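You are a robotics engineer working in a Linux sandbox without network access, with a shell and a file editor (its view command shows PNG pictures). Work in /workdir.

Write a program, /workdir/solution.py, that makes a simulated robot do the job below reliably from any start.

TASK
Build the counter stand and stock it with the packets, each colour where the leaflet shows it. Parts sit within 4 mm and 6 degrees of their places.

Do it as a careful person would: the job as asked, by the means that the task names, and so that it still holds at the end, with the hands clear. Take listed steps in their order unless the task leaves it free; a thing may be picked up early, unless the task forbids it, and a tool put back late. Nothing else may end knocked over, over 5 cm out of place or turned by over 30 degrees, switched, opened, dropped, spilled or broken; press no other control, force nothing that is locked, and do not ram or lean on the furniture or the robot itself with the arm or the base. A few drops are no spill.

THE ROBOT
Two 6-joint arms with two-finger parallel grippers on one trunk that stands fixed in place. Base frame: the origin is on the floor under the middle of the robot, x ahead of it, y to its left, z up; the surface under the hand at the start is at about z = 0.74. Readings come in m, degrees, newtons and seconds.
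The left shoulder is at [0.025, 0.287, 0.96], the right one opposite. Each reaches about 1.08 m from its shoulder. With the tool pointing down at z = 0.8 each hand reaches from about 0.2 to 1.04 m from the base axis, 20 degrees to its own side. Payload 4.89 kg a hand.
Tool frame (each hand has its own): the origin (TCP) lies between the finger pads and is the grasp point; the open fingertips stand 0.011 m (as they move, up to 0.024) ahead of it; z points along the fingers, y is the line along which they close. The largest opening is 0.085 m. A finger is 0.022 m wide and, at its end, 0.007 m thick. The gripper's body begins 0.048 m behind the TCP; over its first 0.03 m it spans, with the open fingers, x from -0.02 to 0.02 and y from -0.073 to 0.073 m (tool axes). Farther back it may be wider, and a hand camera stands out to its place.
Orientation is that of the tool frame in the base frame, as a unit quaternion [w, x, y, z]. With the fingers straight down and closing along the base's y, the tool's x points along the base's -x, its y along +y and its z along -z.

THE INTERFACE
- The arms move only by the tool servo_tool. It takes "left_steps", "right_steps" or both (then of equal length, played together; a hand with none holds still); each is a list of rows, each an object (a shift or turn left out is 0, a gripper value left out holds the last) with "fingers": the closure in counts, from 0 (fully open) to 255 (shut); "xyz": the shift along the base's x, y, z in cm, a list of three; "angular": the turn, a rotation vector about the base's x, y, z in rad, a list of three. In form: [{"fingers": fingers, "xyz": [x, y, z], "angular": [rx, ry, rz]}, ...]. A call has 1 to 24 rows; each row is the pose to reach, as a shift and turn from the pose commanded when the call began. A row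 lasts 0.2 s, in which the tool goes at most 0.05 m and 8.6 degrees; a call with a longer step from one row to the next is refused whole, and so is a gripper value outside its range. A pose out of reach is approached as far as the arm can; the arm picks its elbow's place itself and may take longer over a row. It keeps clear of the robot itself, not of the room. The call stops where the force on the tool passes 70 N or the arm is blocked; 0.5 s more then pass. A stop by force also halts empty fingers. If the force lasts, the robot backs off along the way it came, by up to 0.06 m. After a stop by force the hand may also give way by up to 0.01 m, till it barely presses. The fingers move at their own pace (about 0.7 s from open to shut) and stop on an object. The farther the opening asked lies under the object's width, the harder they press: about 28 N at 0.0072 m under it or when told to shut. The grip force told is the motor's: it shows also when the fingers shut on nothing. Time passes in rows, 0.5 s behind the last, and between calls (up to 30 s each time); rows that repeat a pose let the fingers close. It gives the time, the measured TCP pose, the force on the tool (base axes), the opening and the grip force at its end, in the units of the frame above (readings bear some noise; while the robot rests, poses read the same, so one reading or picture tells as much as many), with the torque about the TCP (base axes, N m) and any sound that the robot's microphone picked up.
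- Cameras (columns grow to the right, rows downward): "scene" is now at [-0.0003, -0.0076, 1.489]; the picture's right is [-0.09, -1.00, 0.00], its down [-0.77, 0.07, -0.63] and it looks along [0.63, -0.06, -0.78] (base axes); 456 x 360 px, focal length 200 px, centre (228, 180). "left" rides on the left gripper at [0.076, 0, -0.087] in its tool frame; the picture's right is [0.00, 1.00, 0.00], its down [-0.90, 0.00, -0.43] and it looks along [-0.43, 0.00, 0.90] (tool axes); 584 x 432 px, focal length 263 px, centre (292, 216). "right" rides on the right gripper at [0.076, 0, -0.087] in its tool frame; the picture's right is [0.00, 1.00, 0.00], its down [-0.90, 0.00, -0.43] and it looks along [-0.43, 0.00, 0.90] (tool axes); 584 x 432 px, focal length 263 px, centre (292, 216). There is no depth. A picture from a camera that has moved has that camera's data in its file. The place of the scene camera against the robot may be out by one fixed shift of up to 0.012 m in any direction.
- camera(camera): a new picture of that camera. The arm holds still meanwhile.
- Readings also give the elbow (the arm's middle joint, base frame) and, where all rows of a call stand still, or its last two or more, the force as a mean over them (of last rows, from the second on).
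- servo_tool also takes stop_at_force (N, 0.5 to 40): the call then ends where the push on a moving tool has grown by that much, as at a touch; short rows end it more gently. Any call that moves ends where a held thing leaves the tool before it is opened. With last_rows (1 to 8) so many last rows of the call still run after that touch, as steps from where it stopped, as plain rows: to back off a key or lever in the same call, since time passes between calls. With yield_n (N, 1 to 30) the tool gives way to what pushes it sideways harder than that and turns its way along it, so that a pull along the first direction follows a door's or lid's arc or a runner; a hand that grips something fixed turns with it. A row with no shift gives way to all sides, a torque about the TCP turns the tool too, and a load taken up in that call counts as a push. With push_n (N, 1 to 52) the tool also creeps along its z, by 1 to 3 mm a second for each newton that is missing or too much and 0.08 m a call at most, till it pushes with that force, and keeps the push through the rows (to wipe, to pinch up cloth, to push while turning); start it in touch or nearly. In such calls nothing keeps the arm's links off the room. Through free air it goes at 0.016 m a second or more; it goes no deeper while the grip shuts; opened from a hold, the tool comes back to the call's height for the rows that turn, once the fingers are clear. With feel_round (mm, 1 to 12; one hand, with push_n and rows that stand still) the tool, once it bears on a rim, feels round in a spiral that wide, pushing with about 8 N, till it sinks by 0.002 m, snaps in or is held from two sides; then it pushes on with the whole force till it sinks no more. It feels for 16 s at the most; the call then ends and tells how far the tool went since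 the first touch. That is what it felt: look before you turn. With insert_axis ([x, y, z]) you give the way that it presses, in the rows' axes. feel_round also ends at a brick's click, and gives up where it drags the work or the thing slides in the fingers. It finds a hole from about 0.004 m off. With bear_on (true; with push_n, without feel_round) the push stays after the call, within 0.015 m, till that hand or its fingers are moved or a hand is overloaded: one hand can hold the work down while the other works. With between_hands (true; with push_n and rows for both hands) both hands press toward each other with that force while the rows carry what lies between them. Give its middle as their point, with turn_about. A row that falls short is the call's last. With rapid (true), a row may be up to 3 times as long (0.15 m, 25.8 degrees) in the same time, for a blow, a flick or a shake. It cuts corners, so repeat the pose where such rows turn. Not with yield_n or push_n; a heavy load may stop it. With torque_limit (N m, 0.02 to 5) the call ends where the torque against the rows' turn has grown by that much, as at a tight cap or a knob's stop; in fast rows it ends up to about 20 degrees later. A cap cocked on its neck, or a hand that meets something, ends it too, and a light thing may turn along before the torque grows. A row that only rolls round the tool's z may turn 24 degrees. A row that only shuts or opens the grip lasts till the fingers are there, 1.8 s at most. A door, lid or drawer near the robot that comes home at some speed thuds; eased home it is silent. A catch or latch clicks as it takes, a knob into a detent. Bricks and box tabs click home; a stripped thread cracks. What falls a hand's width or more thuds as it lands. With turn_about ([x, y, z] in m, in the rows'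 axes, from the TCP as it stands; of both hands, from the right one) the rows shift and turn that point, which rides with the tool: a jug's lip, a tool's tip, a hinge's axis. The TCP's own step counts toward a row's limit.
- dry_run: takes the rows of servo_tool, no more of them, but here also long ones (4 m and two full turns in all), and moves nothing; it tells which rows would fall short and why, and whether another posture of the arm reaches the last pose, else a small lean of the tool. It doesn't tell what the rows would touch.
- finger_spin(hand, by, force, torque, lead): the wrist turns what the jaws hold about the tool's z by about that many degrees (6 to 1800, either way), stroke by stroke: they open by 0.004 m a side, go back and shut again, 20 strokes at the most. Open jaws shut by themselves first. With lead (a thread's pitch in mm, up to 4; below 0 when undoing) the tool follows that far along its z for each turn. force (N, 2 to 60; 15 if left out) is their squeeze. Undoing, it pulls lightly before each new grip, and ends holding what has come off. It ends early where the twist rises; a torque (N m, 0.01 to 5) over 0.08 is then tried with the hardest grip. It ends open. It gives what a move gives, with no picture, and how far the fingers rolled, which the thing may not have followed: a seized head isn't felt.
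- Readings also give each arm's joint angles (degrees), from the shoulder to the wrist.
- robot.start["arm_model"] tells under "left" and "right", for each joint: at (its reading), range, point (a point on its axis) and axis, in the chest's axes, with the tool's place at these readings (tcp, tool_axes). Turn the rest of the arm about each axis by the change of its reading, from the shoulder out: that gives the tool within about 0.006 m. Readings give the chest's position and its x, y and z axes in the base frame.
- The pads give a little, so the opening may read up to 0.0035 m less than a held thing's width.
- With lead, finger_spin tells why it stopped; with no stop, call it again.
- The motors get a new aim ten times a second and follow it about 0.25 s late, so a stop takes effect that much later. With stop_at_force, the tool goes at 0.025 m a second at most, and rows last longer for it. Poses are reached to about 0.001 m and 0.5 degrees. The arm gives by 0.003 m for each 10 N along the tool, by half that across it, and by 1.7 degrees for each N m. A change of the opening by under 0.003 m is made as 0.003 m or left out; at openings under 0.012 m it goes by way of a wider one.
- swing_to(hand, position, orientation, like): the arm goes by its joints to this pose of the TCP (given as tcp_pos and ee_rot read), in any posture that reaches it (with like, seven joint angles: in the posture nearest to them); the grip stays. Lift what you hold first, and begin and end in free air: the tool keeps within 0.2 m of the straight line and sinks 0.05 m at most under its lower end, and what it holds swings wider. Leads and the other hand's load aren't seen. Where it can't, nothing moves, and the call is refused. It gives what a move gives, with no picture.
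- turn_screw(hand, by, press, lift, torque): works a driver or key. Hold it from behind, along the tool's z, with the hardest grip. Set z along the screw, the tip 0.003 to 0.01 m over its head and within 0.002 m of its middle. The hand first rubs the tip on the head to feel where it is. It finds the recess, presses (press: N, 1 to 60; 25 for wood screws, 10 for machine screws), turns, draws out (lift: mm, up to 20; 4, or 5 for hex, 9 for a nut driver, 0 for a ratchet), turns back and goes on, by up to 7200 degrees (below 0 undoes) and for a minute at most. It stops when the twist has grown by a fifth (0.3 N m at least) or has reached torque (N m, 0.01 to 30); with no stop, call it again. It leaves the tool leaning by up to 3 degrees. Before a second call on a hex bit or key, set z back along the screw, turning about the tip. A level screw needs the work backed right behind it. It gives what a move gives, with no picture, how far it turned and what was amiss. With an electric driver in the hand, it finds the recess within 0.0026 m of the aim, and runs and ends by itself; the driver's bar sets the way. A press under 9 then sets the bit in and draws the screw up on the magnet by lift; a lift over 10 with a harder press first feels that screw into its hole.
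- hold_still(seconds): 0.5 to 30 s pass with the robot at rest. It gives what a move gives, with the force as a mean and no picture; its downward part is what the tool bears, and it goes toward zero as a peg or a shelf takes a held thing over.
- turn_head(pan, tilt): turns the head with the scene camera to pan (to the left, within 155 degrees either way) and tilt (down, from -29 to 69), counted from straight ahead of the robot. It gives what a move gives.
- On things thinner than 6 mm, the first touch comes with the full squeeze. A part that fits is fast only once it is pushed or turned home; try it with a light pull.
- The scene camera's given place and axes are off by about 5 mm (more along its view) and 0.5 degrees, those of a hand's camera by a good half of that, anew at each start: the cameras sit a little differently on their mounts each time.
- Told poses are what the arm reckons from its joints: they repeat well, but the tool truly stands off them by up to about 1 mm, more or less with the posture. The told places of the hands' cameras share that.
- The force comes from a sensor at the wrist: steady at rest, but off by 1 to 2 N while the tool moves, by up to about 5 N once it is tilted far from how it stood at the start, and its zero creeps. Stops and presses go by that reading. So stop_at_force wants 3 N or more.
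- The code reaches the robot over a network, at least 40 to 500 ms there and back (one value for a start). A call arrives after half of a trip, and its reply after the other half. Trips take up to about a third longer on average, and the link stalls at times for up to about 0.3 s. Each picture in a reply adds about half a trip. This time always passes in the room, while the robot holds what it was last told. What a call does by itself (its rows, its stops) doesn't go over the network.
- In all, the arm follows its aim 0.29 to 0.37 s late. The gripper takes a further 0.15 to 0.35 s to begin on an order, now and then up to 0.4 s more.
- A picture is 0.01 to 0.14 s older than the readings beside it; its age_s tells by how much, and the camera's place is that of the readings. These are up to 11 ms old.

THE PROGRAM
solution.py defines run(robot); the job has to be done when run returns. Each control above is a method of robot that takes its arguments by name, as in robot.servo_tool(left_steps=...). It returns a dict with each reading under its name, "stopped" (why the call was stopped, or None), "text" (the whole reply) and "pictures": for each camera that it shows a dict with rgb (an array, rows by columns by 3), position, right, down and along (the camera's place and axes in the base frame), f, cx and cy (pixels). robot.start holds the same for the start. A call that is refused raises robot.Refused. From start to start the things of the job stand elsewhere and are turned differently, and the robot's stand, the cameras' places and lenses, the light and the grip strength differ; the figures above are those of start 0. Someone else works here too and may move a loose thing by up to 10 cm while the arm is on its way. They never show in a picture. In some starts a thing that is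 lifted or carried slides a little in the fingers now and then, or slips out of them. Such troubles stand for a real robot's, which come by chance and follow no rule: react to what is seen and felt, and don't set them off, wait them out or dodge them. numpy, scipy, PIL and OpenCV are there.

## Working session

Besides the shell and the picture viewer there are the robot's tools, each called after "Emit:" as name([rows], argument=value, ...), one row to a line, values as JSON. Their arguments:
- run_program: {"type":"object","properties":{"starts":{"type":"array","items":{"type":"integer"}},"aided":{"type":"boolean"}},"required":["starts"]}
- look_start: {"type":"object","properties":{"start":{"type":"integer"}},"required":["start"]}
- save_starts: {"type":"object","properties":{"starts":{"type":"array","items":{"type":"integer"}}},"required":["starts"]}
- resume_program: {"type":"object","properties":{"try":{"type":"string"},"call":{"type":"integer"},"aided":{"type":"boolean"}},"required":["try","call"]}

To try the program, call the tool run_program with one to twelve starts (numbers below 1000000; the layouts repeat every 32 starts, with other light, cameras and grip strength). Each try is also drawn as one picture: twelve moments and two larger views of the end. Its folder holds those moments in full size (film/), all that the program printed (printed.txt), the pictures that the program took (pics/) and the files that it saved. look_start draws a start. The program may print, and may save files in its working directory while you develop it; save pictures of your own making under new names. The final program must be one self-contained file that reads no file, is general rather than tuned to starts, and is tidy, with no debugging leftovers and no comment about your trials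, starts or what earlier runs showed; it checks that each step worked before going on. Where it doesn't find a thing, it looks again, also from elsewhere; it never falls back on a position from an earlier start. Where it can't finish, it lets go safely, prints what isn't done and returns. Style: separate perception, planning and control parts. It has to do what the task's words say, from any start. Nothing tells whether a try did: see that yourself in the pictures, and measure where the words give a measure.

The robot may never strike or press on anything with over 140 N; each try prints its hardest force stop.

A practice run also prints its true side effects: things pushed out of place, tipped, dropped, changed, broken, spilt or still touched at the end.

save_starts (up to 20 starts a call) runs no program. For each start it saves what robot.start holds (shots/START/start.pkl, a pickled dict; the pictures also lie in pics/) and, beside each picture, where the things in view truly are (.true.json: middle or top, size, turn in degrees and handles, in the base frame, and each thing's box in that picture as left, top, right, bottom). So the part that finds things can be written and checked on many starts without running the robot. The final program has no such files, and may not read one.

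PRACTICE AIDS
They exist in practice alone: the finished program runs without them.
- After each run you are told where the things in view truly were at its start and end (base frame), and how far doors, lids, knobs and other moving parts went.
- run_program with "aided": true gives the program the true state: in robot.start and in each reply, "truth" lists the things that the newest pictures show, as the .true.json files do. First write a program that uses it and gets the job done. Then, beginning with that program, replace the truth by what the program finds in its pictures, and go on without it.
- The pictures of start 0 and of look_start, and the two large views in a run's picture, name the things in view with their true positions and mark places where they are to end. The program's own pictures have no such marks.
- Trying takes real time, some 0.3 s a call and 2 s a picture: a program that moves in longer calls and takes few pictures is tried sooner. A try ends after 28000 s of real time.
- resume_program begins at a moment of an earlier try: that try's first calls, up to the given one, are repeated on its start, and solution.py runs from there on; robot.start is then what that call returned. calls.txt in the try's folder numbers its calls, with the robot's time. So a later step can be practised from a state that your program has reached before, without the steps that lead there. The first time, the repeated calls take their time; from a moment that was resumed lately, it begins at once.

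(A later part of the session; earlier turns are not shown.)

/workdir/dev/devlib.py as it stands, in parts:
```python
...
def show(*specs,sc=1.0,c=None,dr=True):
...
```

View /workdir/runs/036_start435/film.png

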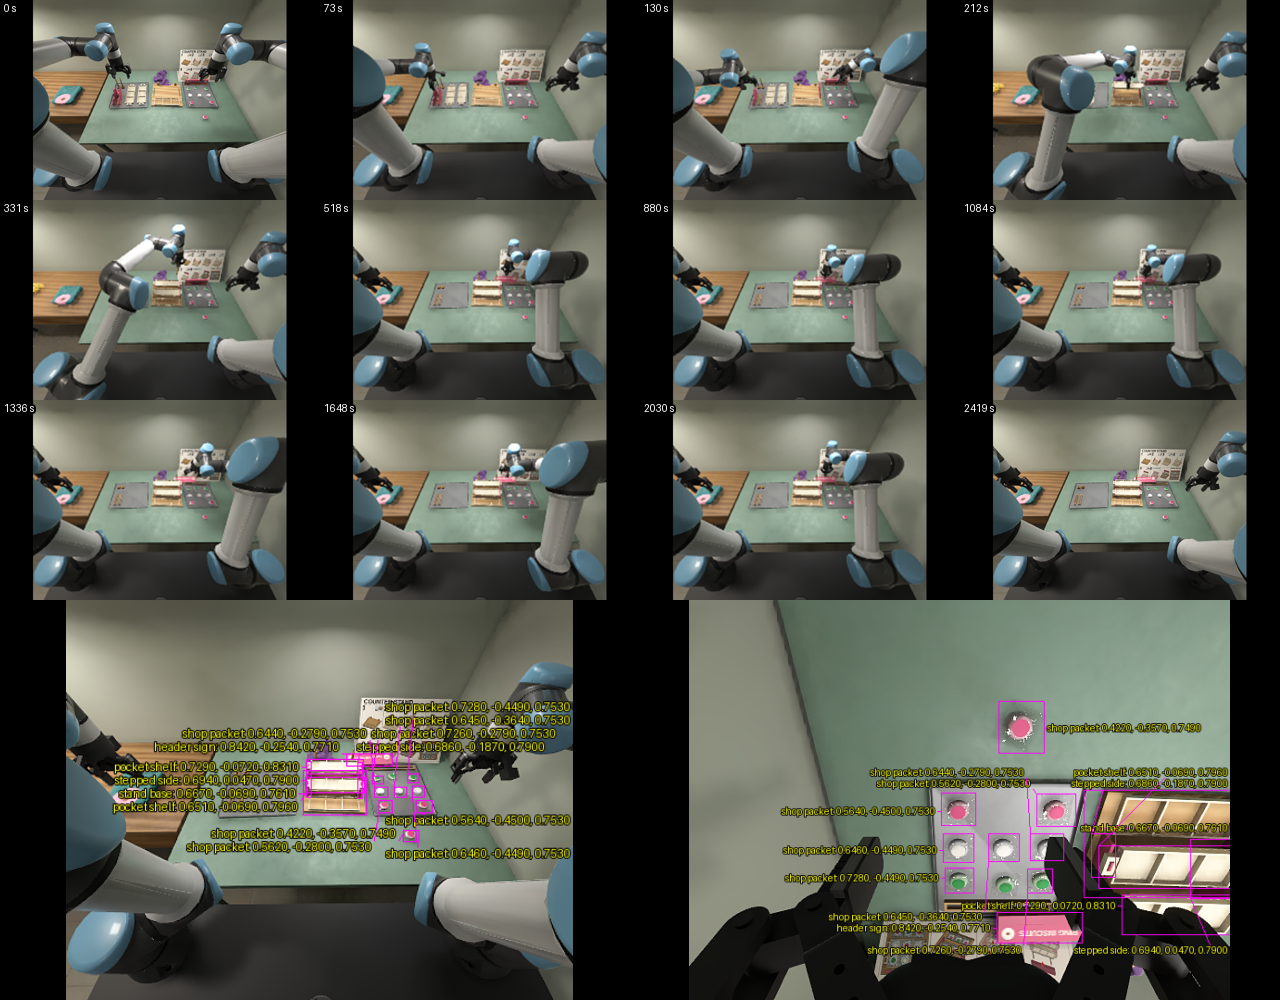

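```bash
cd /workdir/dev; sed -n 1,80p devlib.py; sed -n 1,282p p2_shapes.py
```

```text
import pickle,glob,sys,os,json,time
_src=''.join(open(f).read() for f in sorted(glob.glob('/workdir/dev/p[0-9]_*.py')))
open('/tmp/allsrc.py','w').write(_src)
exec(compile(_src,'/tmp/allsrc.py','exec'))
np.set_printoptions(precision=2,suppress=True,linewidth=170)
M0=shift(0.0763,0,-0.0866); M0[:3,:3]=Rotation.from_matrix([[0,-0.90264,-0.4304],[1,0,0],[0,-0.4304,0.90264]]).as_matrix()
def mmdeg(T):
    v=untwist(T); return np.r_[v[:3]*1000,np.degrees(v[3:])]
def oldview(f,cam):
    d=pickle.load(open(f,'rb')); v=View(cam,d); return View(cam,d,v.told@inverse(MOUNT),0.0852)
def draw(view,bodies,sc=2.0,rot=True,crop=None,mask=True):
    im=np.clip(view.image,0,255).astype(np.uint8)[:,:,::-1].copy()
    if mask:
        c,_=cv2.findContours(view.free,cv2.RETR_LIST,cv2.CHAIN_APPROX_NONE); cv2.drawContours(im,c,-1,(255,120,0),1)
    im=cv2.resize(im,None,fx=sc,fy=sc,interpolation=cv2.INTER_CUBIC)
    for b in bodies:
        if b.shape.tint is None: continue
        m=match_edges(b,view,bodies,2)
        if m is None: continue
        e,_=edge_errors(m,b,view); px=view.project(apply(b.pose_with(view.tools),m.points))
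        for p,ee,w in zip(px,e,m.weights):
            cv2.circle(im,tuple(np.round(((p+0.5)*sc-0.5)*16).astype(int)),12,(0,255,0) if abs(ee)<1.2 and w>.15 else (255,0,255),-1,cv2.LINE_AA,4)
    if crop is not None:
        c=((view.project(np.array(crop[0]))+.5)*sc).astype(int); h=int(crop[1]*sc)
        im=cv2.copyMakeBorder(im,h,h,h,h,0)[max(c[1],0):max(c[1],0)+2*h,max(c[0],0):max(c[0],0)+2*h]
    return np.ascontiguousarray(im[::-1,::-1]) if rot else im
def sheet(ims,out='/workdir/dev/a.png',c=None):
    n=len(ims); c=c or (1 if n==1 else (2 if n<=4 else 3 if n<=9 else 4))
    h=max(i.shape[0] for i in ims); w=max(i.shape[1] for i in ims)
    M=np.zeros((h*((n+c-1)//c),w*c,3),np.uint8)
    for i,im in enumerate(ims): M[i//c*h:i//c*h+im.shape[0],i%c*w:i%c*w+im.shape[1]]=im
    cv2.imwrite(out,M)
def ortho(view,T,x0,x1,y0,y1,sc=4,grid=10):
    """picture rectified on the plane z=0 of T, mm; right=+x, up=+y"""
    xs=np.arange(x0,x1,1/sc); ys=np.arange(y1,y0,-1/sc); X,Y=np.meshgrid(xs,ys)
    P=np.stack([X,Y,0*X],-1)*MM
    im=np.clip(view.sample(view.project(apply(T,P))),0,255).astype(np.uint8)[:,:,::-1].copy()
    for x in range(int(np.ceil(x0/grid))*grid,int(x1),grid):
        u=int((x-x0)*sc); cv2.line(im,(u,0),(u,8),(0,255,255),1)
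        if x%(2*grid)==0: cv2.putText(im,str(x),(u-10,20),0,0.35,(0,255,255))
        for y in range(int(np.ceil(y0/grid))*grid,int(y1),grid): cv2.circle(im,(u,int((y1-y)*sc)),1,(255,255,0),-1)
    for y in range(int(np.ceil(y0/grid))*grid,int(y1),grid):
        if y%(2*grid)==0: cv2.putText(im,str(y),(2,int((y1-y)*sc)+4),0,0.35,(0,255,255))
    return im
def edge_report(body,views,others=(),sways=None,reach=3,minn=8):
    """3D offset of each straight model edge"""
    acc={}
    for v in views:
        m=match_edges(body,v,list(others)+[body],reach)
        if m is None: continue
        e,J=edge_errors(m,body,v); jb=J[body]
        cr=body.shape.creases
        for p,ee,j,w in zip(m.points,e,jb,m.weights):
            if w<.3: continue
            d=np.abs(cr[:,0]-p).sum(1) if len(cr) else np.array([1]); k=d.argmin()
            if d[k]>1e-7: continue
            t=cr[k,1]; ax=np.abs(t).argmax()
            if np.abs(t[ax])<0.99999: continue
            o=[i for i in range(3) if i!=ax]
            acc.setdefault(('xyz'[o[0]],round(p[o[0]]*1000,1),'xyz'[o[1]],round(p[o[1]]*1000,1)),[]).append((j[o[0]]*MM,j[o[1]]*MM,-ee))
    for k in sorted(acc):
        A=np.array(acc[k])
        if len(A)<minn: continue
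        w=np.ones(len(A))
        for it in range(6):
            N=A[:,:2].T@(A[:,:2]*w[:,None])+np.eye(2)*0.3; s=np.linalg.solve(N,A[:,:2].T@(A[:,2]*w)); w=1/(1+((A[:,:2]@s-A[:,2])/.5)**2)
        sd=np.sqrt(np.diag(np.linalg.inv(N)))*.5
        print('%s=%6.1f -> %7.2f (%.2f)  %s=%6.1f -> %7.2f (%.2f) n=%d'%(k[0],k[1],k[1]+s[0],sd[0],k[2],k[3],k[3]+s[1],sd[1],len(A)))
def loadviews(run,idx=None,cams=None):
    d=glob.glob('/workdir/runs/%03d_*'%run)[0] if isinstance(run,int) else (run if '/' in run else '/workdir/runs/%s_start%s'%tuple(run.split(':')))
    cams=cams or {'left':Camera('left'),'right':Camera('right')}; out={}
    for f in sorted(glob.glob(d+'/v[0-9][0-9][0-9]_*.pkl')):
        i=int(os.path.basename(f)[1:4])
        if idx is not None and i not in idx: continue
        q=pickle.load(open(f,'rb')); v=View(cams[q['name']],q['p'],q.get('tools') or {q['name']:q['tool']},q['opening'],q.get('other',())); v.truth=q['truth']; v.number=i; v.raw=q['p']['rgb']; v.error=q['error']; v.q=q; out[i]=v
        cams[q['name']].error=q['error']
    return out,cams
def bodies_at(v):
    out=[]
    for d in v.q['bodies']:


# =====================================================================================
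# The parts. Each frame has z up and, in the finished stand, x pointing to the back.
# =====================================================================================

def hues(colours):
    """ln(red / green) and ln(green / blue)."""
    r, g, b = np.moveaxis(np.log(np.maximum(colours, 0) + 6), -1, 0)
    return r - g, g - b


@dataclass(frozen=True)
class Tint:
    """A kind of colour: the ranges of both hues, its darkest level, and the level from which it bleaches."""
    red: tuple
    yellow: tuple
    darkest: float = 30
    bleached: float = 999

    def __call__(self, colours):
        """How well each colour fits, from 0 to 1."""
        share = np.clip((colours.max(-1) - self.darkest) / 15, 0, 1)
        for value, (low, high) in zip(hues(colours), (self.red, self.yellow)):
            share = share * np.clip(0.5 + np.minimum(value - low, high - value) / 0.05, 0, 1)
        return np.maximum(share, np.clip((colours.min(-1) - self.bleached) / 10, 0, 1))


WOOD = Tint((-0.02, 0.45), (0.25, 0.9))
CREAM = Tint((0.0, 0.15), (0.085, 0.24), darkest=70, bleached=222)
CRIMSON = Tint((0.36, 1.3), (-0.36, 0.1))
PINK = Tint((0.42, 1.4), (-0.65, -0.17))
GREEN = Tint((-1.3, -0.3), (0.22, 0.9))
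WHITE = Tint((-0.06, 0.09), (-0.05, 0.15), darkest=70, bleached=222)
PURPLE = Tint((0.2, 0.5), (-0.65, -0.3))
TABLE_GREEN = Tint((-0.25, -0.1), (0.08, 0.24))
TABLE_HUES = np.array([-0.147, 0.145])

WOOD_LIGHT = np.array([1.0, 0.0, -0.5])
CREAM_LIGHT = np.array([0.15, 0.3, 0.55])


def block(x0, x1, y0, y1, z0, z1):
    """A box given in mm, as its lowest and highest corner in m."""
    return np.sort(np.array([[x0, y0, z0], [x1, y1, z1]], float), axis=0) * MM


def within(points, boxes, margin=0.0):
    if not len(boxes):
        return np.zeros(len(points), bool)
    spots = points[:, None, :]
    return ((spots > boxes[:, 0] - margin) & (spots < boxes[:, 1] + margin)).all(2).any(1)


def lattice(low, high, step):
    """Points that fill a box, corners included, at most a step apart."""
    counts = np.ceil((high - low) / step).astype(int) + 1
    return np.array(list(product(*(np.linspace(a, b, n) for a, b, n in zip(low, high, counts)))))


class Shape:
    """Boxes, holes and upright cylinders of one tint, with sample points along their edges.

    With light, the upper face at each edge is brighter, in that mix of the colour channels,
    than what lies beside it. Without, only the outline counts. Boxes of film show no edges
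    and hide nothing. The shape is the same after a turn of period degrees about z.
    """

    def __init__(self, name, tint=None, solids=(), holes=(), rods=(), rings=(), film=(), light=None, period=360):
        self.name, self.tint, self.light, self.period = name, tint, light, period
        self.solids = np.array(solids).reshape(-1, 2, 3)
        self.holes = np.array(holes).reshape(-1, 2, 3)
        self.rods = np.array(rods, float).reshape(-1, 5) * MM
        self.opaque = np.concatenate([self.solids, self._rod_boxes(0.7)])
        self.blocks = np.concatenate([self.solids, self._rod_boxes(0.9), np.reshape(film, (-1, 2, 3))])
        self.bounds = np.array([self.blocks[:, 0].min(0), self.blocks[:, 1].max(0)])
        self.middle = self.bounds.mean(0)
        if tint is not None:
            samples = self._creases() + [sample for ring in rings for sample in self._ring(*ring)]
            self.creases = np.array(samples).reshape(-1, 4, 3)
            self.skin = np.concatenate([lattice(*corners, 0.012) for corners in self.blocks])

    def _rod_boxes(self, share):
        return np.reshape([[[x - share * r, y - share * r, z0], [x + share * r, y + share * r, z1]]
                           for x, y, r, z0, z1 in self.rods], (-1, 2, 3))

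    def _filled(self, points):
        return within(points, self.solids) & ~within(points, self.holes)

    def _creases(self):
        """(point, tangent, face normal, face normal) along every outer edge of the boxes."""
        axes, samples = np.eye(3), {}
        signs = list(product((-1, 1), repeat=2))
        for corners, along in product(np.concatenate([self.solids, self.holes]), range(3)):
            a, b = [k for k in (2, 1, 0) if k != along]
            low, high = corners[:, along]
            count = round(2.5 * np.sqrt((high - low) / MM))
            for i, j in product((0, 1), repeat=2):
                points = np.zeros((count, 3))
                points[:, along] = low + (high - low) * (np.arange(count) + 2) / (count + 3)
                points[:, a], points[:, b] = corners[i, a], corners[j, b]
                filled = np.array([self._filled(points + 1e-4 * (s * axes[a] + t * axes[b]))
                                   for s, t in signs]).T
                for point, quadrants in zip(points, filled):
                    if quadrants.sum() == 1:
                        s, t = signs[quadrants.argmax()]
                        key = (along, *np.round(point / 2e-4))
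                        samples[key] = point, axes[along], -s * axes[a], -t * axes[b]
        return list(samples.values())

    @staticmethod
    def _ring(x, y, z, radius, outward):
        angles = np.linspace(0, 2 * np.pi, max(12, round(4 * radius)), endpoint=False)
        rays = np.c_[np.cos(angles), np.sin(angles), np.zeros(len(angles))]
        return [((np.array([x, y, z]) + radius * ray) * MM, np.cross(UP, ray), UP, outward * ray)
                for ray in rays]

    def edges(self, eye, up):
        """Points, tangents and outward directions of the edges that face the eye."""
        points, tangents, first, second = self.creases.transpose(1, 0, 2)
        sight = unit(eye - points)
        facing = (sight * first).sum(1), (sight * second).sum(1)
        both = (facing[0] > 0.03) & (facing[1] > 0.03)
        leads = np.where(both, first @ up > second @ up, facing[0] > facing[1])
        lit = (np.maximum(first @ up, second @ up) > 0.7) & (np.where(leads, *facing) > 0.2)
        keep = np.where(both, lit & (self.light is not None), np.maximum(*facing) > 0.12)
        groups = [(points[keep], tangents[keep], np.where(leads[:, None], second, first)[keep])]
        for x, y, radius, z0, z1 in self.rods:
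            heights = np.arange(z0 + 0.002, z1 - 0.001, 0.003)
            to_eye = np.array([eye[0] - x, eye[1] - y, 0.0])
            distance = np.linalg.norm(to_eye)
            near = radius / max(distance, radius)
            for side in (-1, 1) if near < 0.35 else ():
                ray = (near * to_eye + side * np.sqrt(1 - near ** 2) * np.cross(UP, to_eye)) / distance
                line = np.array([x, y, 0.0]) + radius * ray + heights[:, None] * UP
                groups.append((line, np.tile(UP, (len(line), 1)), np.tile(ray, (len(line), 1))))
        return [np.concatenate(column) for column in zip(*groups)]

    def edge_strength(self, points, colours):
        """How strongly each row of colours, taken half a pixel apart, steps off the shape."""
        steps = colours[:, :-2] - colours[:, 2:]
        if self.light is not None:
            return dot(steps, self.light(points).reshape(-1, 1, 3))
        share = np.pad(self.tint(colours), ((0, 0), (3, 3)), mode="edge")
        gate = share[:, :-8] * (1 if len(self.rods) else 1 - share[:, 8:])
        return 0.7 * np.linalg.norm(steps, axis=2) * cv2.dilate(gate.astype(np.float32), np.ones((1, 5)))


class Packet(Shape):
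    """A ring biscuit in clear film, with a round sticker that is brighter than the rest in that mix."""

    def __init__(self, colour, tint, mix):
        self.mix = np.array(mix)
        super().__init__(f"{colour} packet", tint, rings=[(0, 0, 17, 13, 1)], light=lambda _: self.mix, period=180,
                         film=[block(-30, 30, -29, 29, 6.5, 10.5), block(-15, 15, -15, 15, 0, 17)])


class PalePacket(Packet):
    """Its sticker may look lighter or darker than the biscuit, or the same; so the biscuit's outline counts too."""

    def edges(self, eye, up):
        rays = self.creases[:, 3]
        hubs = 0.0108 * rays + 0.0085 * UP
        sight = unit(eye - hubs)
        outward = unit(rays * sight[:, 2:] - UP * dot(rays, sight)[:, None]) * np.sign(eye[2])
        outline = hubs + 0.0082 * outward, np.cross(sight, outward), outward
        return [np.concatenate(column) for column in zip(super().edges(eye, up), outline)]

    def edge_strength(self, points, colours):
        return 0.5 * np.linalg.norm(colours[:, :-2] - colours[:, 2:], axis=2)


def pocket_row(x, bottom, floor, top):
    walls = block(x - 37, x + 37, -107, 107, bottom, top)
    return walls, [block(x - 33, x + 33, y - 33, y + 33, floor, top) for y in (-70, 0, 70)]


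def base_shape():
    walls, pockets = pocket_row(-94, 12, 13, 24)
    slots = [block(-27.55, 73.55, y - 3.55, y + 3.55, 0, 12.6) for y in (-117, 117)]
    return Shape("base", WOOD, [block(-135, 135, -133, 133, 0, 12.6), walls], pockets + slots,
                 rods=[(119.6, y, 12, 13, 41.5) for y in (-85, 85)],
                 rings=[(119.6, y, 41.5, r, s) for y in (-85, 85) for r, s in ((12, 1), (6.6, -1))],
                 light=lambda p: np.where((p[:, 2:] > 0.014) & (p[:, :1] < 0), CREAM_LIGHT, WOOD_LIGHT))


def shelf_shape():
    walls, pockets = pocket_row(0, 0, 5, 15)
    ears = [block(-20, 20, 107 * s, 127 * s, 0, 12) for s in (-1, 1)]
    slots = [block(-10.8, 10.8, 113.2 * s, 120.8 * s, 0, 12) for s in (-1, 1)]
    return Shape("shelf", CREAM, [walls] + ears, pockets + slots,
                 light=lambda _: CREAM_LIGHT, period=180)


BASE, SHELF = base_shape(), shelf_shape()
BASE_RIMS = Shape("rims", solids=[block(-135, 135, 116 * s, 134 * s, 0, 13) for s in (-1, 1)])
SIDE = Shape("side", CRIMSON, [block(-50, 50, -3, 3, 0, 11), block(-76, 2, -3, 3, 11, 46),
                               block(2, 76, -3, 3, 11, 81), block(-49, -29, -3, 3, 46, 60),
                               block(29, 49, -3, 3, 81, 95)])
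POST = Shape("post", WOOD, rods=[(0, 0, 6, 0, 115), (0, 0, 4, 115, 132)], rings=[(0, 0, 132, 3, 1)], period=0)
HEADER = Shape("header", CRIMSON, [block(-7, 7, -110, 110, 0, 60)], period=180)
PACKETS = (Packet("green", GREEN, (-1, 1, 0)), PalePacket("white", WHITE, (0.3, 0.4, 0.3)),
           Packet("pink", PINK, (0.7, -0.7, 0)))


def resting(shape, axis, *angles):
    """The shape's poses after these turns, resting on z = 0 with its middle over the origin."""
    poses = [turn(axis, angle) @ shift(*-shape.middle) for angle in angles]
    return [moved(pose, z=-apply(pose, shape.skin)[:, 2].min()) for pose in poses]


def look_alikes(shape):
    """The turns about its middle after which the shape is easily mistaken for itself."""
    turns = {BASE: [turn("z", angle) for angle in (90, 180, 270)]}
    turns |= dict.fromkeys((SHELF, POST, HEADER), [turn("x", 180)])
    return [shift(*shape.middle) @ turned @ shift(*-shape.middle) for turned in turns.get(shape, ())]


RESTS = {shape: resting(shape, "x", 0) for shape in (SHELF, *PACKETS)} | {
    SIDE: resting(SIDE, "x", 90, -90), POST: resting(POST, "x", 90),
    HEADER: resting(HEADER, "y", 0, 90, -90) + resting(HEADER, "x", 90, -90)}


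def tray_shape(x, y):
    rims = [block(s * x, s * (x - 6), -y, y, 0, 14) for s in (-1, 1)]
    rims += [block(-x, x, s * y, s * (y - 6), 0, 14) for s in (-1, 1)]
    return Shape("tray", solids=[block(-x, x, -y, y, 0, 3.5)] + rims)


TRAY_FLOOR = TABLE + 0.0037
PARTS_TRAY, PACKET_TRAY = tray_shape(154, 162), tray_shape(158, 134)
HOLDERS = {SIDE: Shape("rack", solids=[block(-57, 57, 4 * s, 10 * s, 0, 11) for s in (-1, 1)]),
           POST: Shape("holder", solids=[block(-13, 13, -13, 13, 0, 22)]),
           HEADER: Shape("holder", solids=[block(8 * s, 17 * s, -118, 118, 0, 10) for s in (-1, 1)])}
LEAFLET = Shape("leaflet", solids=[block(0, 120, -220, 220, 0, 305)])
UNKNOWN = Shape("things not yet seen", solids=[block(0, 800, 0, 1230, 0, 145), block(640, 800, 0, 600, 0, 280)])
ROOM = Shape("room", solids=[block(-30, 830, -30, 2200, -200, 0), block(790, 1000, -200, 2200, 0, 1200),
                             block(-400, 1000, -200, 10, 0, 1200)])
TRUNK = Shape("trunk", solids=[block(-300, 180, -600, 600, 0, 820), block(-20, 140, -500, 500, 820, 1030)])


@dataclass(frozen=True, eq=False)
class Place:
    """Where a part belongs on the base, how far it is slid down into its seat, and onto which parts."""
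    name: str
    shape: Shape
    pose: np.ndarray
    depth: float
    supports: tuple = ()

    def seats(self):
        """The part's poses on the base that all come to the same."""
        return [self.pose @ turn("z", angle) for angle in range(0, 360, self.shape.period or 30)]

    def seat_like(self, pose):
        return min(self.seats(), key=lambda seat: gap(seat, pose)[1])

    def holds(self, pose):
        """Whether a thing with this pose on the base is in the place."""
        offset = inverse(self.seat_like(pose)) @ pose
        if self.shape in PACKETS:
            return (np.abs(offset[:3, 3]) < (0.0055, 0.0055, 0.003)).all()
        straight = lean_of(offset) < 4 if self.shape is POST else gap(offset, np.eye(4))[1] < 3
        return straight and np.linalg.norm(offset[:3, 3]) < 0.0035


SIDES = tuple(Place(f"{name} side", SIDE, shift(0.023, y, 0.0016), 0.011)
              for name, y in (("right", -0.117), ("left", 0.117)))
SHELVES = tuple(Place(f"{name} shelf", SHELF, shift(x, 0, z), 0.014, SIDES)
                for name, x, z in (("lower", -0.016, 0.0476), ("upper", 0.062, 0.0826)))
POSTS = tuple(Place(f"{name} post", POST, shift(0.1196, y, 0.0126), 0.029)
              for name, y in (("right", -0.085), ("left", 0.085)))
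SIGN = Place("header", HEADER, shift(0.1196, 0, 0.1276), 0.018, POSTS)
ASSEMBLY = (*SIDES, *SHELVES, *POSTS, SIGN)


def pockets(rows):
    """The places of the packets, from the right, given their shapes in rows from the front and from the left."""
    levels = (("front", -0.094, 0.0126, 0.0114), ("middle", -0.016, 0.0526, 0.01), ("back", 0.062, 0.0876, 0.01))
    return [Place(f"{row[index].name} at the {level} {column}", row[index], shift(x, y, z), depth)
            for index, column, y in ((2, "right", -0.07), (1, "centre", 0), (0, "left", 0.07))
            for (level, x, z, depth), row in zip(levels, rows)]
```

```bash
cd /workdir/dev; sed -n 80,140p devlib.py; cat t_rec.py; python3 -c "
exec(open('devlib.py').read())
show(('036:435',[76,78,79,80,81,121,122,123,124]),sc=0.9,c=3,dr=False)
"
```

```text
    for d in v.q['bodies']:
        sh=d['shape'][0]; sh=globals()[sh] if isinstance(sh,str) else {p.name:p for p in PACKETS}.get(d.get('colour')) or next((h for h in HOLDERS.values() if h.blocks.shape==np.shape(sh) and np.allclose(h.blocks,sh)),None) or Shape('x',solids=sh)
        b=Body(sh,d['pose'],out[0] if d['parent'] else None,d['holder']); b.place=d['place']; b.colour=d.get('colour'); out.append(b)
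    return out
def raw(v,sc=1.0,rot=True):
    im=cv2.resize(v.raw[:,:,::-1].copy(),None,fx=sc,fy=sc,interpolation=cv2.INTER_CUBIC if sc>1 else cv2.INTER_AREA)
    im=np.ascontiguousarray(im[::-1,::-1]) if rot else im
    cv2.putText(im,str(v.number),(3,14),0,.5,(0,255,255)); return im
def truth_bodies(things):
    out={k:[] for k in ('base','side','shelf','post','header','packet')}
    for t in {(t['name'],tuple(t['centre'])):t for t in things}.values():
        n=t['name']; c=t['centre']; z=t.get('foot_top_z',[0.744])[0]
        if n=='stand base': out.setdefault('base',[]).append(Body(BASE,upright(c[0],c[1],0.74,t['yaw']+90)))
        if n=='stepped side': out.setdefault('side',[]).append(Body(SIDE,upright(c[0],c[1],z,t['yaw']+90)))
        if n=='pocket shelf': out.setdefault('shelf',[]).append(Body(SHELF,upright(c[0],c[1],z,t['yaw']+90)))
        if n=='sign post': out.setdefault('post',[]).append(Body(POST,upright(c[0],c[1],z,0)))
        if n=='header sign': out.setdefault('header',[]).append(Body(HEADER,upright(c[0],c[1],z,t['yaw']+90)))
        if n=='shop packet': out.setdefault('packet',[]).append(t)
    return out
def start_truth(s):
    return [t for c in ('scene','left','right') for t in json.load(open(f'/workdir/shots/{s%32}/pics/000_{c}.true.json'))['things']]
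class FakeRobot:
    def __init__(s,n): s.start=pickle.load(open(f'/workdir/shots/{n%32}/start.pkl','rb'))
def world_at(run,i):
    """scene and crew as they were at view i"""
    V,cams=loadviews(run,[i]); v=V[i]; B=bodies_at(v)
    scene=Scene(); crew=Crew(FakeRobot(int(run.split(':')[1])),scene); scene.corner=v.q['corner']; scene.base=B[0]
    byname={p.name:p for p in ASSEMBLY}
    for b in B[1:]:
        if b.shape.tint is None:
            scene.fixtures.append(b)
            if b.shape is LEAFLET: scene.leaflet=b
            if b.shape is PACKET_TRAY: scene.packet_tray=b
        elif b.place:
            pl=byname.get(b.place) or next(p for p in pockets([[b.shape]*3]*3) if p.name==b.place)
            scene.mounted[pl]=b
        else: scene.loose.append(b)
    for h in crew.hands:
        T=v.q['tools'][h.name]; x,y,z,w=Rotation.from_matrix(T[:3,:3]).as_quat()
        h.readings[h.name+'_tcp_pos']=T[:3,3].tolist(); h.readings[h.name+'_ee_rot']=[w,x,y,z]; h.aim=T
        h.load=next((b for b in scene.loose if b.holder==h.name),None)
    return scene,crew,v
def desc(m):
    t=m.grasp.tool; return '%s h%.0f t%.0f c%.0f'%('L' if m.arm.shoulder[1]>0 else 'R',yaw_of(t@DOWN),lean_of(t@DOWN),m.grasp.cost)
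def xyzy(T): return '(%.1f %.1f %.1f yaw %.1f lean %.1f)'%(*(T[:3,3]*1000),yaw_of(T if T[2,2]>-0.01 else T@DOWN),lean_of(T if T[2,2]>-0.01 else T@DOWN))
def why(space_bodies,spheres):
    r=sorted((round(Space([b],{}).clearance(spheres)*1000,1),b.shape.name) for b in space_bodies); return r[:3]
def show(*specs,sc=1.0,c=None,dr=True):
    ims=[]
    for run,idx in specs:
        V,_=loadviews(run,idx)
        for i in idx:
            im=draw(V[i],bodies_at(V[i]),sc,mask=False) if dr else raw(V[i],sc)
            cv2.putText(im,'%s %d'%(run,i),(3,14),0,.5,(0,255,255)); ims.append(im)
    sheet(ims,c=c)
exec(open('/workdir/dev/t_seek.py').read().split("if __name__")[0])
ims=[]
for spec in sys.argv[2:]:
    shape={'post':POST,'side':SIDE,'shelf':SHELF,'header':HEADER}[sys.argv[1]]
    run,i=spec.rsplit(':',1); idx=list(range(int(i),int(i)+4))
    scene,crew,v=world_at(run,idx[-1]); V,_=loadviews(run,idx); views=list(V.values())
    V0,_=loadviews(run,list(range(11))); scene.cloths=find_cloths(list(V0.values()),scene.area)
    T=[t for v in views for t in v.truth or [] if t['name']==TN[sys.argv[1]]]
    body=Body(shape,shift(),lost=True); scene.loose.append(body)
    F=Survey(crew).identify(shape,views,np.clip(around(np.array(T[-1]['centre']),.27),*scene.area))
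    body.pose=F[0].pose; body.lost=False; scene.settle(body)
    b=Builder(crew,Survey(crew)); b.places=ASSEMBLY; place=b.vacant[0]
    print(spec,xyzy(body.pose),body.centre)
    m=b.plan(body,place); print('  direct',m and xyzy(body.pose@m.grasp.tool))
    R=scene.resting_places(body); t0=time.time(); m=b.stopover(body,GRASPS[shape],R,lambda:b.plan(body,place)); print('  relay',m and (xyzy(body.pose@m.grasp.tool),xyzy(m.seat)))
    S=b.slides(body,place); m=b.stopover(body,touches(body),S,lambda:any(b.ways(body,GRASPS[shape],R))); print('  drag','%.0fs'%(time.time()-t0),len(S),m and (xyzy(body.pose@m.grasp.tool),(m.seat-body.pose)[:3,3]))
    ims+=[draw(views[k],scene.bodies(),.9) for k in (1,3)]
sheet(ims,c=4 if len(ims)>4 else 2)
if os.environ.get('SL'):
    start=body.pose; R=scene.resting_places(body)
    for s in S:
        body.pose=s; t0=time.time(); m=next(b.ways(body,GRASPS[shape],R),None)
        print((s-start)[:3,3],m and xyzy(body.pose@m.grasp.tool),'%.1f'%(time.time()-t0))
    body.pose=start
    skin=apply(body.pose,body.shape.skin); skin=skin[skin[:,2]>np.percentile(skin[:,2],25)]
    for d in ([0,0],[-.02,0],[-.014,-.014],[0,-.02],[0,-.04],[-.02,-.04]):
        print(d,sorted((round(Space([o]).room_for(skin+[*d,0])*1000,1),o.shape.name) for o in scene.bodies(body))[:3])
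```

View /workdir/dev/a.png

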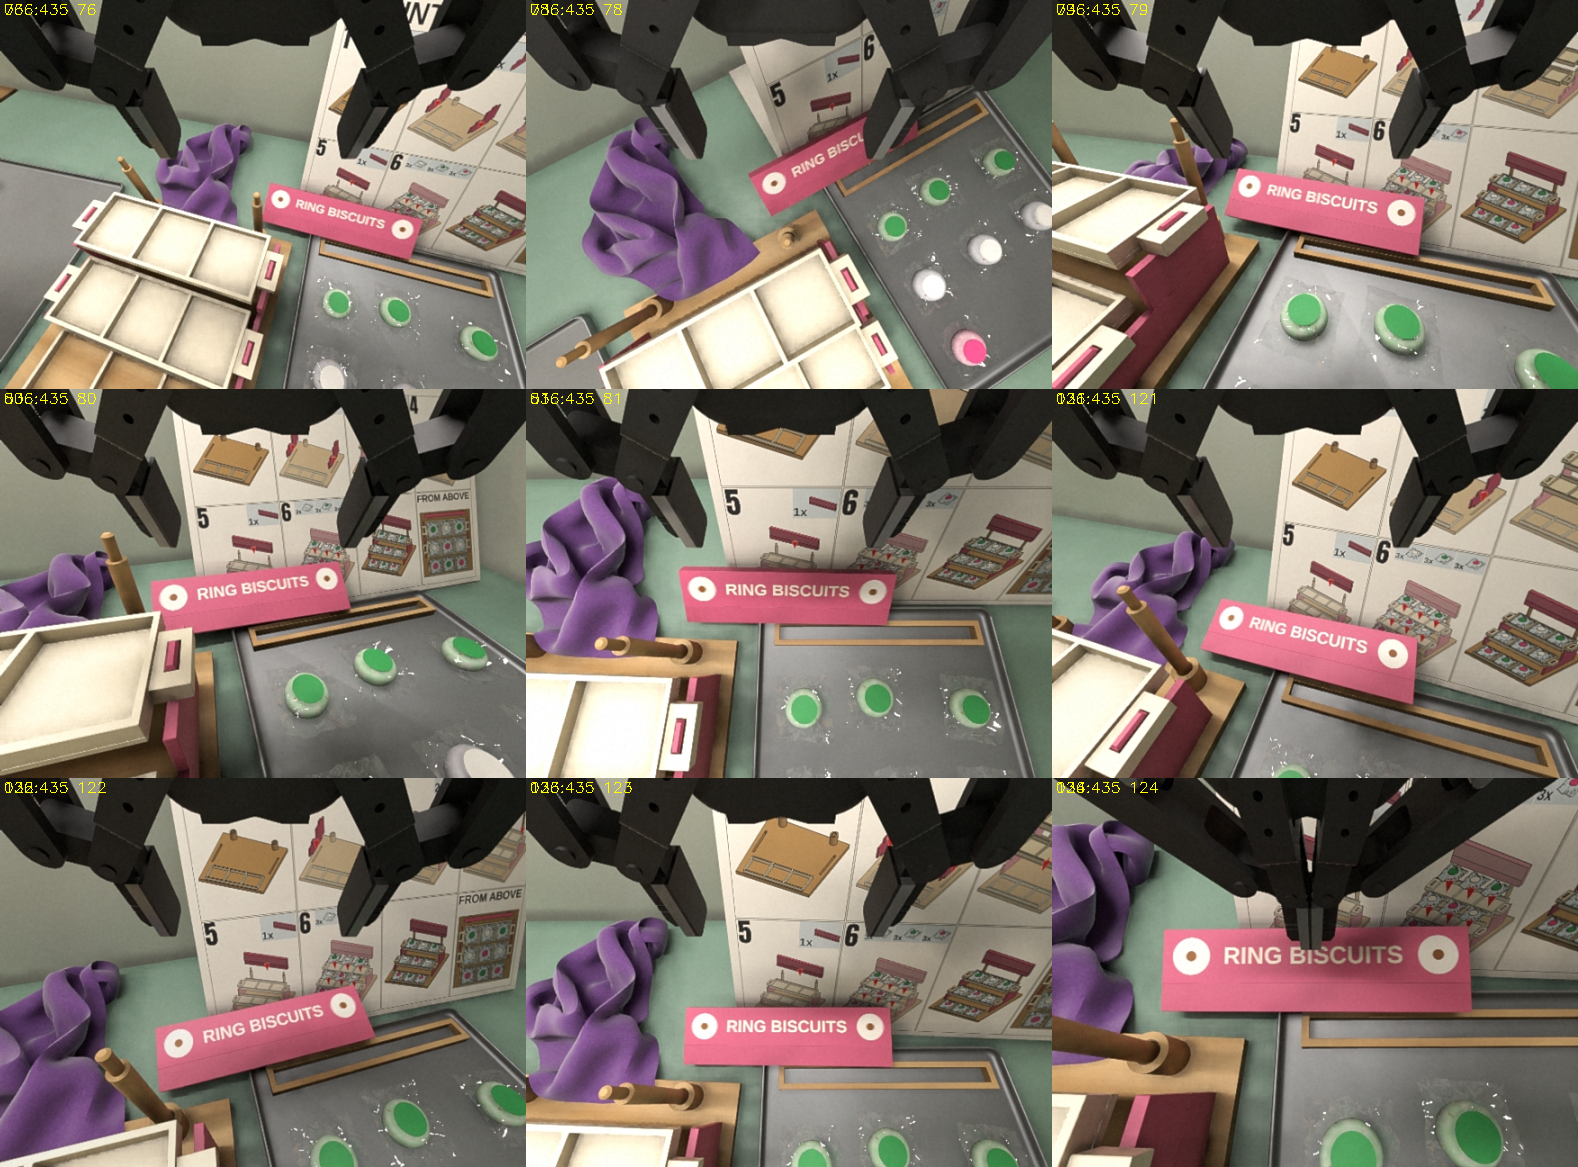

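```bash
cd /workdir; n=$(grep -n "DROP" runs/036_start426/log.txt | head -1 | cut -d: -f1); tail -n +$n runs/036_start426/log.txt | grep  "wide \|DRAG\|TAKE\|RELAY\|PRINT\|SET_\|SEEK\|LINE" | cut -c1-160 | head -80; for s in 420 423 429 432 438 441; do echo == $s; n=$(grep -n "DROP" runs/036_start$s/log.txt | head -1 | cut -d: -f1); tail -n +$n runs/036_start$s/log.txt | grep  "wide \[[0-9]*, [0-9]*, \|DRAG\|TAKE\|PRINT\|SEEK" | cut -c1-160 | head -20; done
```

```text
 361.9 #206 PRINT header: the header slipped out of the right hand
 363.0 #207 SEEK header
 392.0 #221    wide [79, 80, 81] 0.1s header  (740.6 -184.5 758.2 yaw 170.7 lean 87.1) by [-2.39 -1.94 -0.83 -0.3   6.68 -0.96] seen 326 m 0.92
 421.1 #237    wide [86, 87, 88] 0.0s header  (740.6 -184.9 756.3 yaw 171.0 lean 84.3) by [-6.74  0.46  1.6   0.04  3.09  0.04] seen 343 m 0.85
 421.1 #237 RELAY header header
 421.1 #237 DRAG 
 449.7 #251    wide [90, 91, 92] 0.0s header  (742.0 -169.5 754.1 yaw 171.3 lean 88.3) by [-6.58  3.67  1.72  0.23 -3.73  0.28] seen 295 m 0.95
 449.7 #251 RELAY header header
 449.7 #251 DRAG 
 478.3 #264    wide [94, 95, 96] 1.8s header  (712.1 -175.7 754.2 yaw 172.1 lean 88.5) by [ 0.63 -9.61  6.33  0.83 -0.06 -0.03] seen 219 m 0.37
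 478.3 #264 SEEK header
 508.2 #278    wide [101, 102, 103] 0.0s header  (738.1 -177.3 755.1 yaw -8.0 lean 89.7) by [ 5.88  1.51 -0.13  0.08 -0.19 -0.25] seen 321 m 0.96
 508.2 #278 RELAY header header
 508.2 #278 DRAG 
 535.0 #292    wide [105, 106, 107] 0.0s header  (738.0 -199.8 756.4 yaw -8.7 lean 90.0) by [ 4.73 -3.13  1.74  0.14 -0.09 -0.99] seen 323 m 0.97
 535.0 #292 RELAY header header
 535.0 #292 DRAG 
 562.2 #306    wide [109, 110, 111] 0.0s header  (739.9 -222.1 758.4 yaw -8.1 lean 90.1) by [ 7.08 -3.28  4.83 -1.28 -0.27 -1.08] seen 317 m 0.97
 562.2 #306 RELAY header header
 562.2 #306 DRAG 
 579.8 #313 PRINT header: no grip brings the header to its place
 590.6 #320    wide [113, 114, 115] 1.7s header  (735.3 -221.9 757.9 yaw -8.6 lean 89.0) by [ 0.38  0.76 15.26  0.91 -0.99  0.21] seen 269 m 0.96
 590.6 #320 RELAY header header
 590.6 #320 DRAG 
 624.4 #333    wide [117, 118, 119] 0.0s header  (736.3 -203.2 756.5 yaw -8.2 lean 89.8) by [ 1.56 -1.16  0.98  0.17  0.69  0.72] seen 278 m 0.96
 624.4 #333 RELAY header header
 624.4 #333 DRAG 
 652.2 #346    wide [121, 122, 123] 0.0s header  (737.3 -186.5 755.7 yaw -6.5 lean 90.1) by [ 1.06 -3.2   1.06 -0.35  0.28  1.37] seen 324 m 0.85
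 652.2 #346 RELAY header header
 652.2 #346 DRAG 
 681.0 #360    wide [125, 126, 127] 0.0s header  (740.2 -161.6 754.3 yaw -7.0 lean 90.1) by [ 7.97  6.45  3.83  1.04 -0.11 -0.08] seen 326 m 0.94
 681.0 #360 RELAY header header
 681.0 #360 DRAG 
 711.3 #374    wide [129, 130, 131] 0.1s header  (739.5 -178.5 754.9 yaw -7.5 lean 89.8) by [ 6.08  2.54  1.64  0.3  -0.57 -0.59] seen 325 m 0.97
 711.3 #374 RELAY header header
 711.3 #374 DRAG 
 731.9 #382 PRINT header: no grip brings the header to its place
 762.0 #399    wide [137, 138, 139] 0.1s header  (739.3 -154.7 754.3 yaw -7.0 lean 90.3) by [9.12 4.15 2.52 0.66 0.17 0.55] seen 326 m 0.94
 762.0 #399 RELAY header header
 762.0 #399 DRAG 
 791.5 #413    wide [141, 142, 143] 0.1s header  (739.8 -171.6 754.6 yaw -7.1 lean 89.7) by [ 4.43  2.06  2.    0.08 -0.9  -0.25] seen 358 m 0.92
 791.5 #413 RELAY header header
 791.5 #413 DRAG 
 819.2 #427    wide [145, 146, 147] 0.0s header  (739.5 -156.3 754.0 yaw -7.0 lean 90.0) by [ 8.79 -5.15  2.46  0.54  0.03  0.15] seen 328 m 0.92
 819.2 #427 RELAY header header
 819.2 #427 DRAG 
 847.2 #441    wide [149, 150, 151] 0.1s header  (740.6 -138.1 753.1 yaw -6.7 lean 89.6) by [ 6.86 -3.01  3.1   0.38 -0.68  0.34] seen 357 m 0.83
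 847.2 #441 RELAY header header
 847.2 #441 DRAG 
 873.9 #455    wide [153, 154, 155] 2.2s header  (740.8 -118.2 753.0 yaw -6.6 lean 89.7) by [ 5.05 -1.77  1.98  0.35 -0.08  0.06] seen 349 m 0.78
 873.9 #455 RELAY header header
 873.9 #455 PRINT header: no grip brings the header to its place
 886.4 #462    wide [156, 157, 158] 2.1s header  (740.9 -118.8 752.4 yaw -6.2 lean 89.3) by [ 2.64 -0.96  0.63 -0.03 -0.57  0.18] seen 349 m 0.79
 886.4 #462 RELAY header header
 886.4 #462 DRAG 
 914.0 #476    wide [160, 161, 162] 2.0s header  (741.6 -104.4 746.4 yaw -4.0 lean 90.3) by [ 9.26 -6.12  1.9   0.49  0.85  2.65] seen 254 m 0.75
 914.0 #476 RELAY header header
 914.0 #476 DRAG 
 943.0 #489    wide [164, 165, 166] 0.0s header  (741.2 -86.5 746.2 yaw -2.7 lean 89.7) by [ 0.78 -1.69 -0.07 -0.46 -0.29 -0.2 ] seen 253 m 0.87
 943.0 #489 RELAY header header
 943.0 #489 DRAG 
 970.5 #502    wide [168, 169, 170] 1.6s header  (742.0 -66.5 746.4 yaw -3.0 lean 89.9) by [ 0.55 -0.02  1.    0.03 -0.13 -0.43] seen 259 m 0.78
 970.5 #502 RELAY header header
 970.5 #502 DRAG 
 996.5 #515    wide [172, 173, 174] 0.0s header  (761.4 -67.1 746.2 yaw -2.6 lean 90.0) by [ 0.84 -0.38 -0.52  0.02  0.03 -0.11] seen 264 m 0.80
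 996.5 #515 RELAY header header
 996.5 #515 TAKE 
1013.8 #521 SET_DOWN 
1013.8 #521 LINE_UP  
1013.8 #522    wide [176] 0.0s header right (9.7 30.0 13.5 yaw 70.0 lean 90.0) by [ 0.85 -0.28  0.03 -0.    0.03  0.04] seen 71 m 0.85
1022.2 #526    wide [177] 0.0s header right (8.9 30.0 14.0 yaw 69.9 lean 89.9) by [ 0.16  0.87 -0.   -0.02  0.09 -0.1 ] seen 73 m 1.00
1024.0 #528    wide [178] 0.0s header right (8.8 30.0 14.1 yaw 69.9 lean 89.9) by [-0.07 -0.12 -0.   -0.01  0.08  0.01] seen 73 m 1.00
1033.8 #532 PRINT header: no grip brings the header to its place
1045.3 #540    wide [179, 180, 181] 0.0s header  (290.0 -70.7 849.5 yaw -90.5 lean 90.1) by [ 0.74  0.46 -0.02 -0.05  0.29 -0.23] seen 307 m 0.97
1045.3 #540 TAKE 
1062.2 #547 LINE_UP  
1062.2 #548    wide [183] 0.0s header right (22.1 -0.1 42.9 yaw 89.8 lean 30.4) by [ 0.09  0.02 -1.15 -0.43  0.09  0.18] seen 10 m 1.00
1074.3 #554    wide [184, 185] 0.0s header right (21.9 -0.2 42.4 yaw 90.0 lean 30.0) by [ 0.16 -0.14  0.96  0.76 -0.03  0.02] seen 120 m 1.00
1077.3 #557    wide [186, 187] 0.0s header right (22.1 -0.2 42.4 yaw 90.0 lean 30.1) by [ 0.19 -0.08 -0.25 -0.16 -0.07  0.  ] seen 125 m 0.98
1079.0 #558 SET_IN  
== 420
 421.2 #218 PRINT header: the header slipped out of the right hand
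 422.4 #219 SEEK header
 476.4 #245 TAKE 
 517.8 #268 PRINT Stopped: enough.
 517.8 #268 PRINT Not done: packets
== 423
 379.8 #207 PRINT header: the header slipped out of the right hand
 380.9 #208 SEEK header
 418.3 #224    wide [79, 80, 81] 0.0s header  (853.7 -67.9 758.3 yaw 3.4 lean 85.7) by [ 1.17  1.6   1.57  0.46 -0.91  0.36] seen 215 m 0.96
 451.2 #240    wide [86, 87, 88] 0.1s header  (794.4 -69.8 753.6 yaw -175.9 lean 86.1) by [-0.05  1.26  0.57 -0.29 -0.57  0.83] seen 304 m 0.85
 463.5 #246    wide [89, 90, 91] 0.0s header  (794.4 -69.8 753.7 yaw -176.0 lean 86.1) by [-0.8  -0.01  0.2  -0.09  0.14 -0.04] seen 312 m 0.86
 463.5 #246 DRAG 
 494.2 #260    wide [93, 94, 95] 0.0s header  (813.5 -71.3 747.4 yaw 177.9 lean 89.9) by [-7.03  1.8  -1.14 -3.52 -3.56 -2.99] seen 288 m 0.99
 494.2 #260 TAKE 
 542.7 #285    wide [100, 101, 102] 0.0s header  (342.7 -60.2 849.2 yaw 90.0 lean 90.2) by [-0.23 -0.77 -0.77  0.22 -0.02  0.02] seen 261 m 0.99
 542.7 #285 TAKE 
 590.5 #309 PRINT Stopped: enough.
 590.5 #309 PRINT Not done: packets
== 429
 485.9 #212 PRINT header: the header slipped out of the right hand
 487.4 #213 SEEK header
 520.9 #227    wide [81, 82, 83] 0.1s header  (750.1 -414.2 751.4 yaw -0.3 lean 77.6) by [ 2.97 -0.33 -0.69 -0.26 -0.44  0.14] seen 389 m 0.96
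 559.5 #243    wide [88, 89, 90] 0.0s header  (808.1 -414.7 764.5 yaw 178.9 lean 77.9) by [ 2.56 -0.05 -0.01  0.02 -0.48  0.41] seen 269 m 0.96
 559.5 #243 TAKE 
 624.4 #271    wide [97, 98, 99] 0.0s header  (404.5 -141.2 849.6 yaw -134.5 lean 90.1) by [-0.38 -0.43 -0.42  0.08  0.51 -0.01] seen 286 m 0.93
 624.4 #271 TAKE 
 674.6 #294 PRINT Stopped: enough.
 674.6 #294 PRINT Not done: packets
== 432
 406.8 #213 PRINT header: the header slipped out of the right hand
 408.0 #214 SEEK header
 465.4 #241 TAKE 
 503.9 #264 PRINT Stopped: enough.
 503.9 #264 PRINT Not done: packets
== 438
 531.2 #246 PRINT header: the header slipped out of the right hand
 532.5 #247 SEEK header
 569.5 #261    wide [92, 93, 94] 0.0s header  (763.3 -114.6 806.4 yaw 155.6 lean 68.9) by [-0.29  0.19  0.01 -0.03 -0.01 -0.04] seen 340 m 0.95
 608.0 #278    wide [99, 100, 101] 0.0s header  (763.4 -114.4 806.4 yaw 155.7 lean 69.1) by [-0.13 -0.23  0.1   0.03  0.25 -0.05] seen 274 m 0.94
 608.0 #278 TAKE 
 671.1 #306    wide [108, 109, 110] 0.0s header  (330.9 -104.2 849.3 yaw 179.7 lean 90.2) by [-0.86 -0.71  0.77  0.2  -0.48  0.14] seen 293 m 0.98
 671.1 #306 TAKE 
 719.4 #330 PRINT Stopped: enough.
 719.4 #330 PRINT Not done: packets
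== 441
 431.3 #220 PRINT header: the header slipped out of the right hand
 432.4 #221 SEEK header
 464.6 #235    wide [85, 86, 87] 0.1s header  (896.5 -140.1 758.5 yaw -174.4 lean 82.6) by [-4.4  -1.31  2.49 -0.09  9.97 -0.11] seen 336 m 0.94
 502.7 #252    wide [92, 93, 94] 0.0s header  (896.7 -139.6 758.4 yaw -174.2 lean 83.6) by [ 0.09 -0.47 -0.25  0.24  0.82  0.35] seen 282 m 0.94
 502.7 #252 TAKE 
 556.9 #280    wide [101, 102, 103] 0.0s header  (400.5 -89.6 849.8 yaw 134.7 lean 89.8) by [-1.16  0.21 -0.06  0.16  0.27 -0.06] seen 316 m 0.95
 556.9 #280 TAKE 
 603.4 #306 PRINT Stopped: enough.
 603.4 #306 PRINT Not done: packets
```

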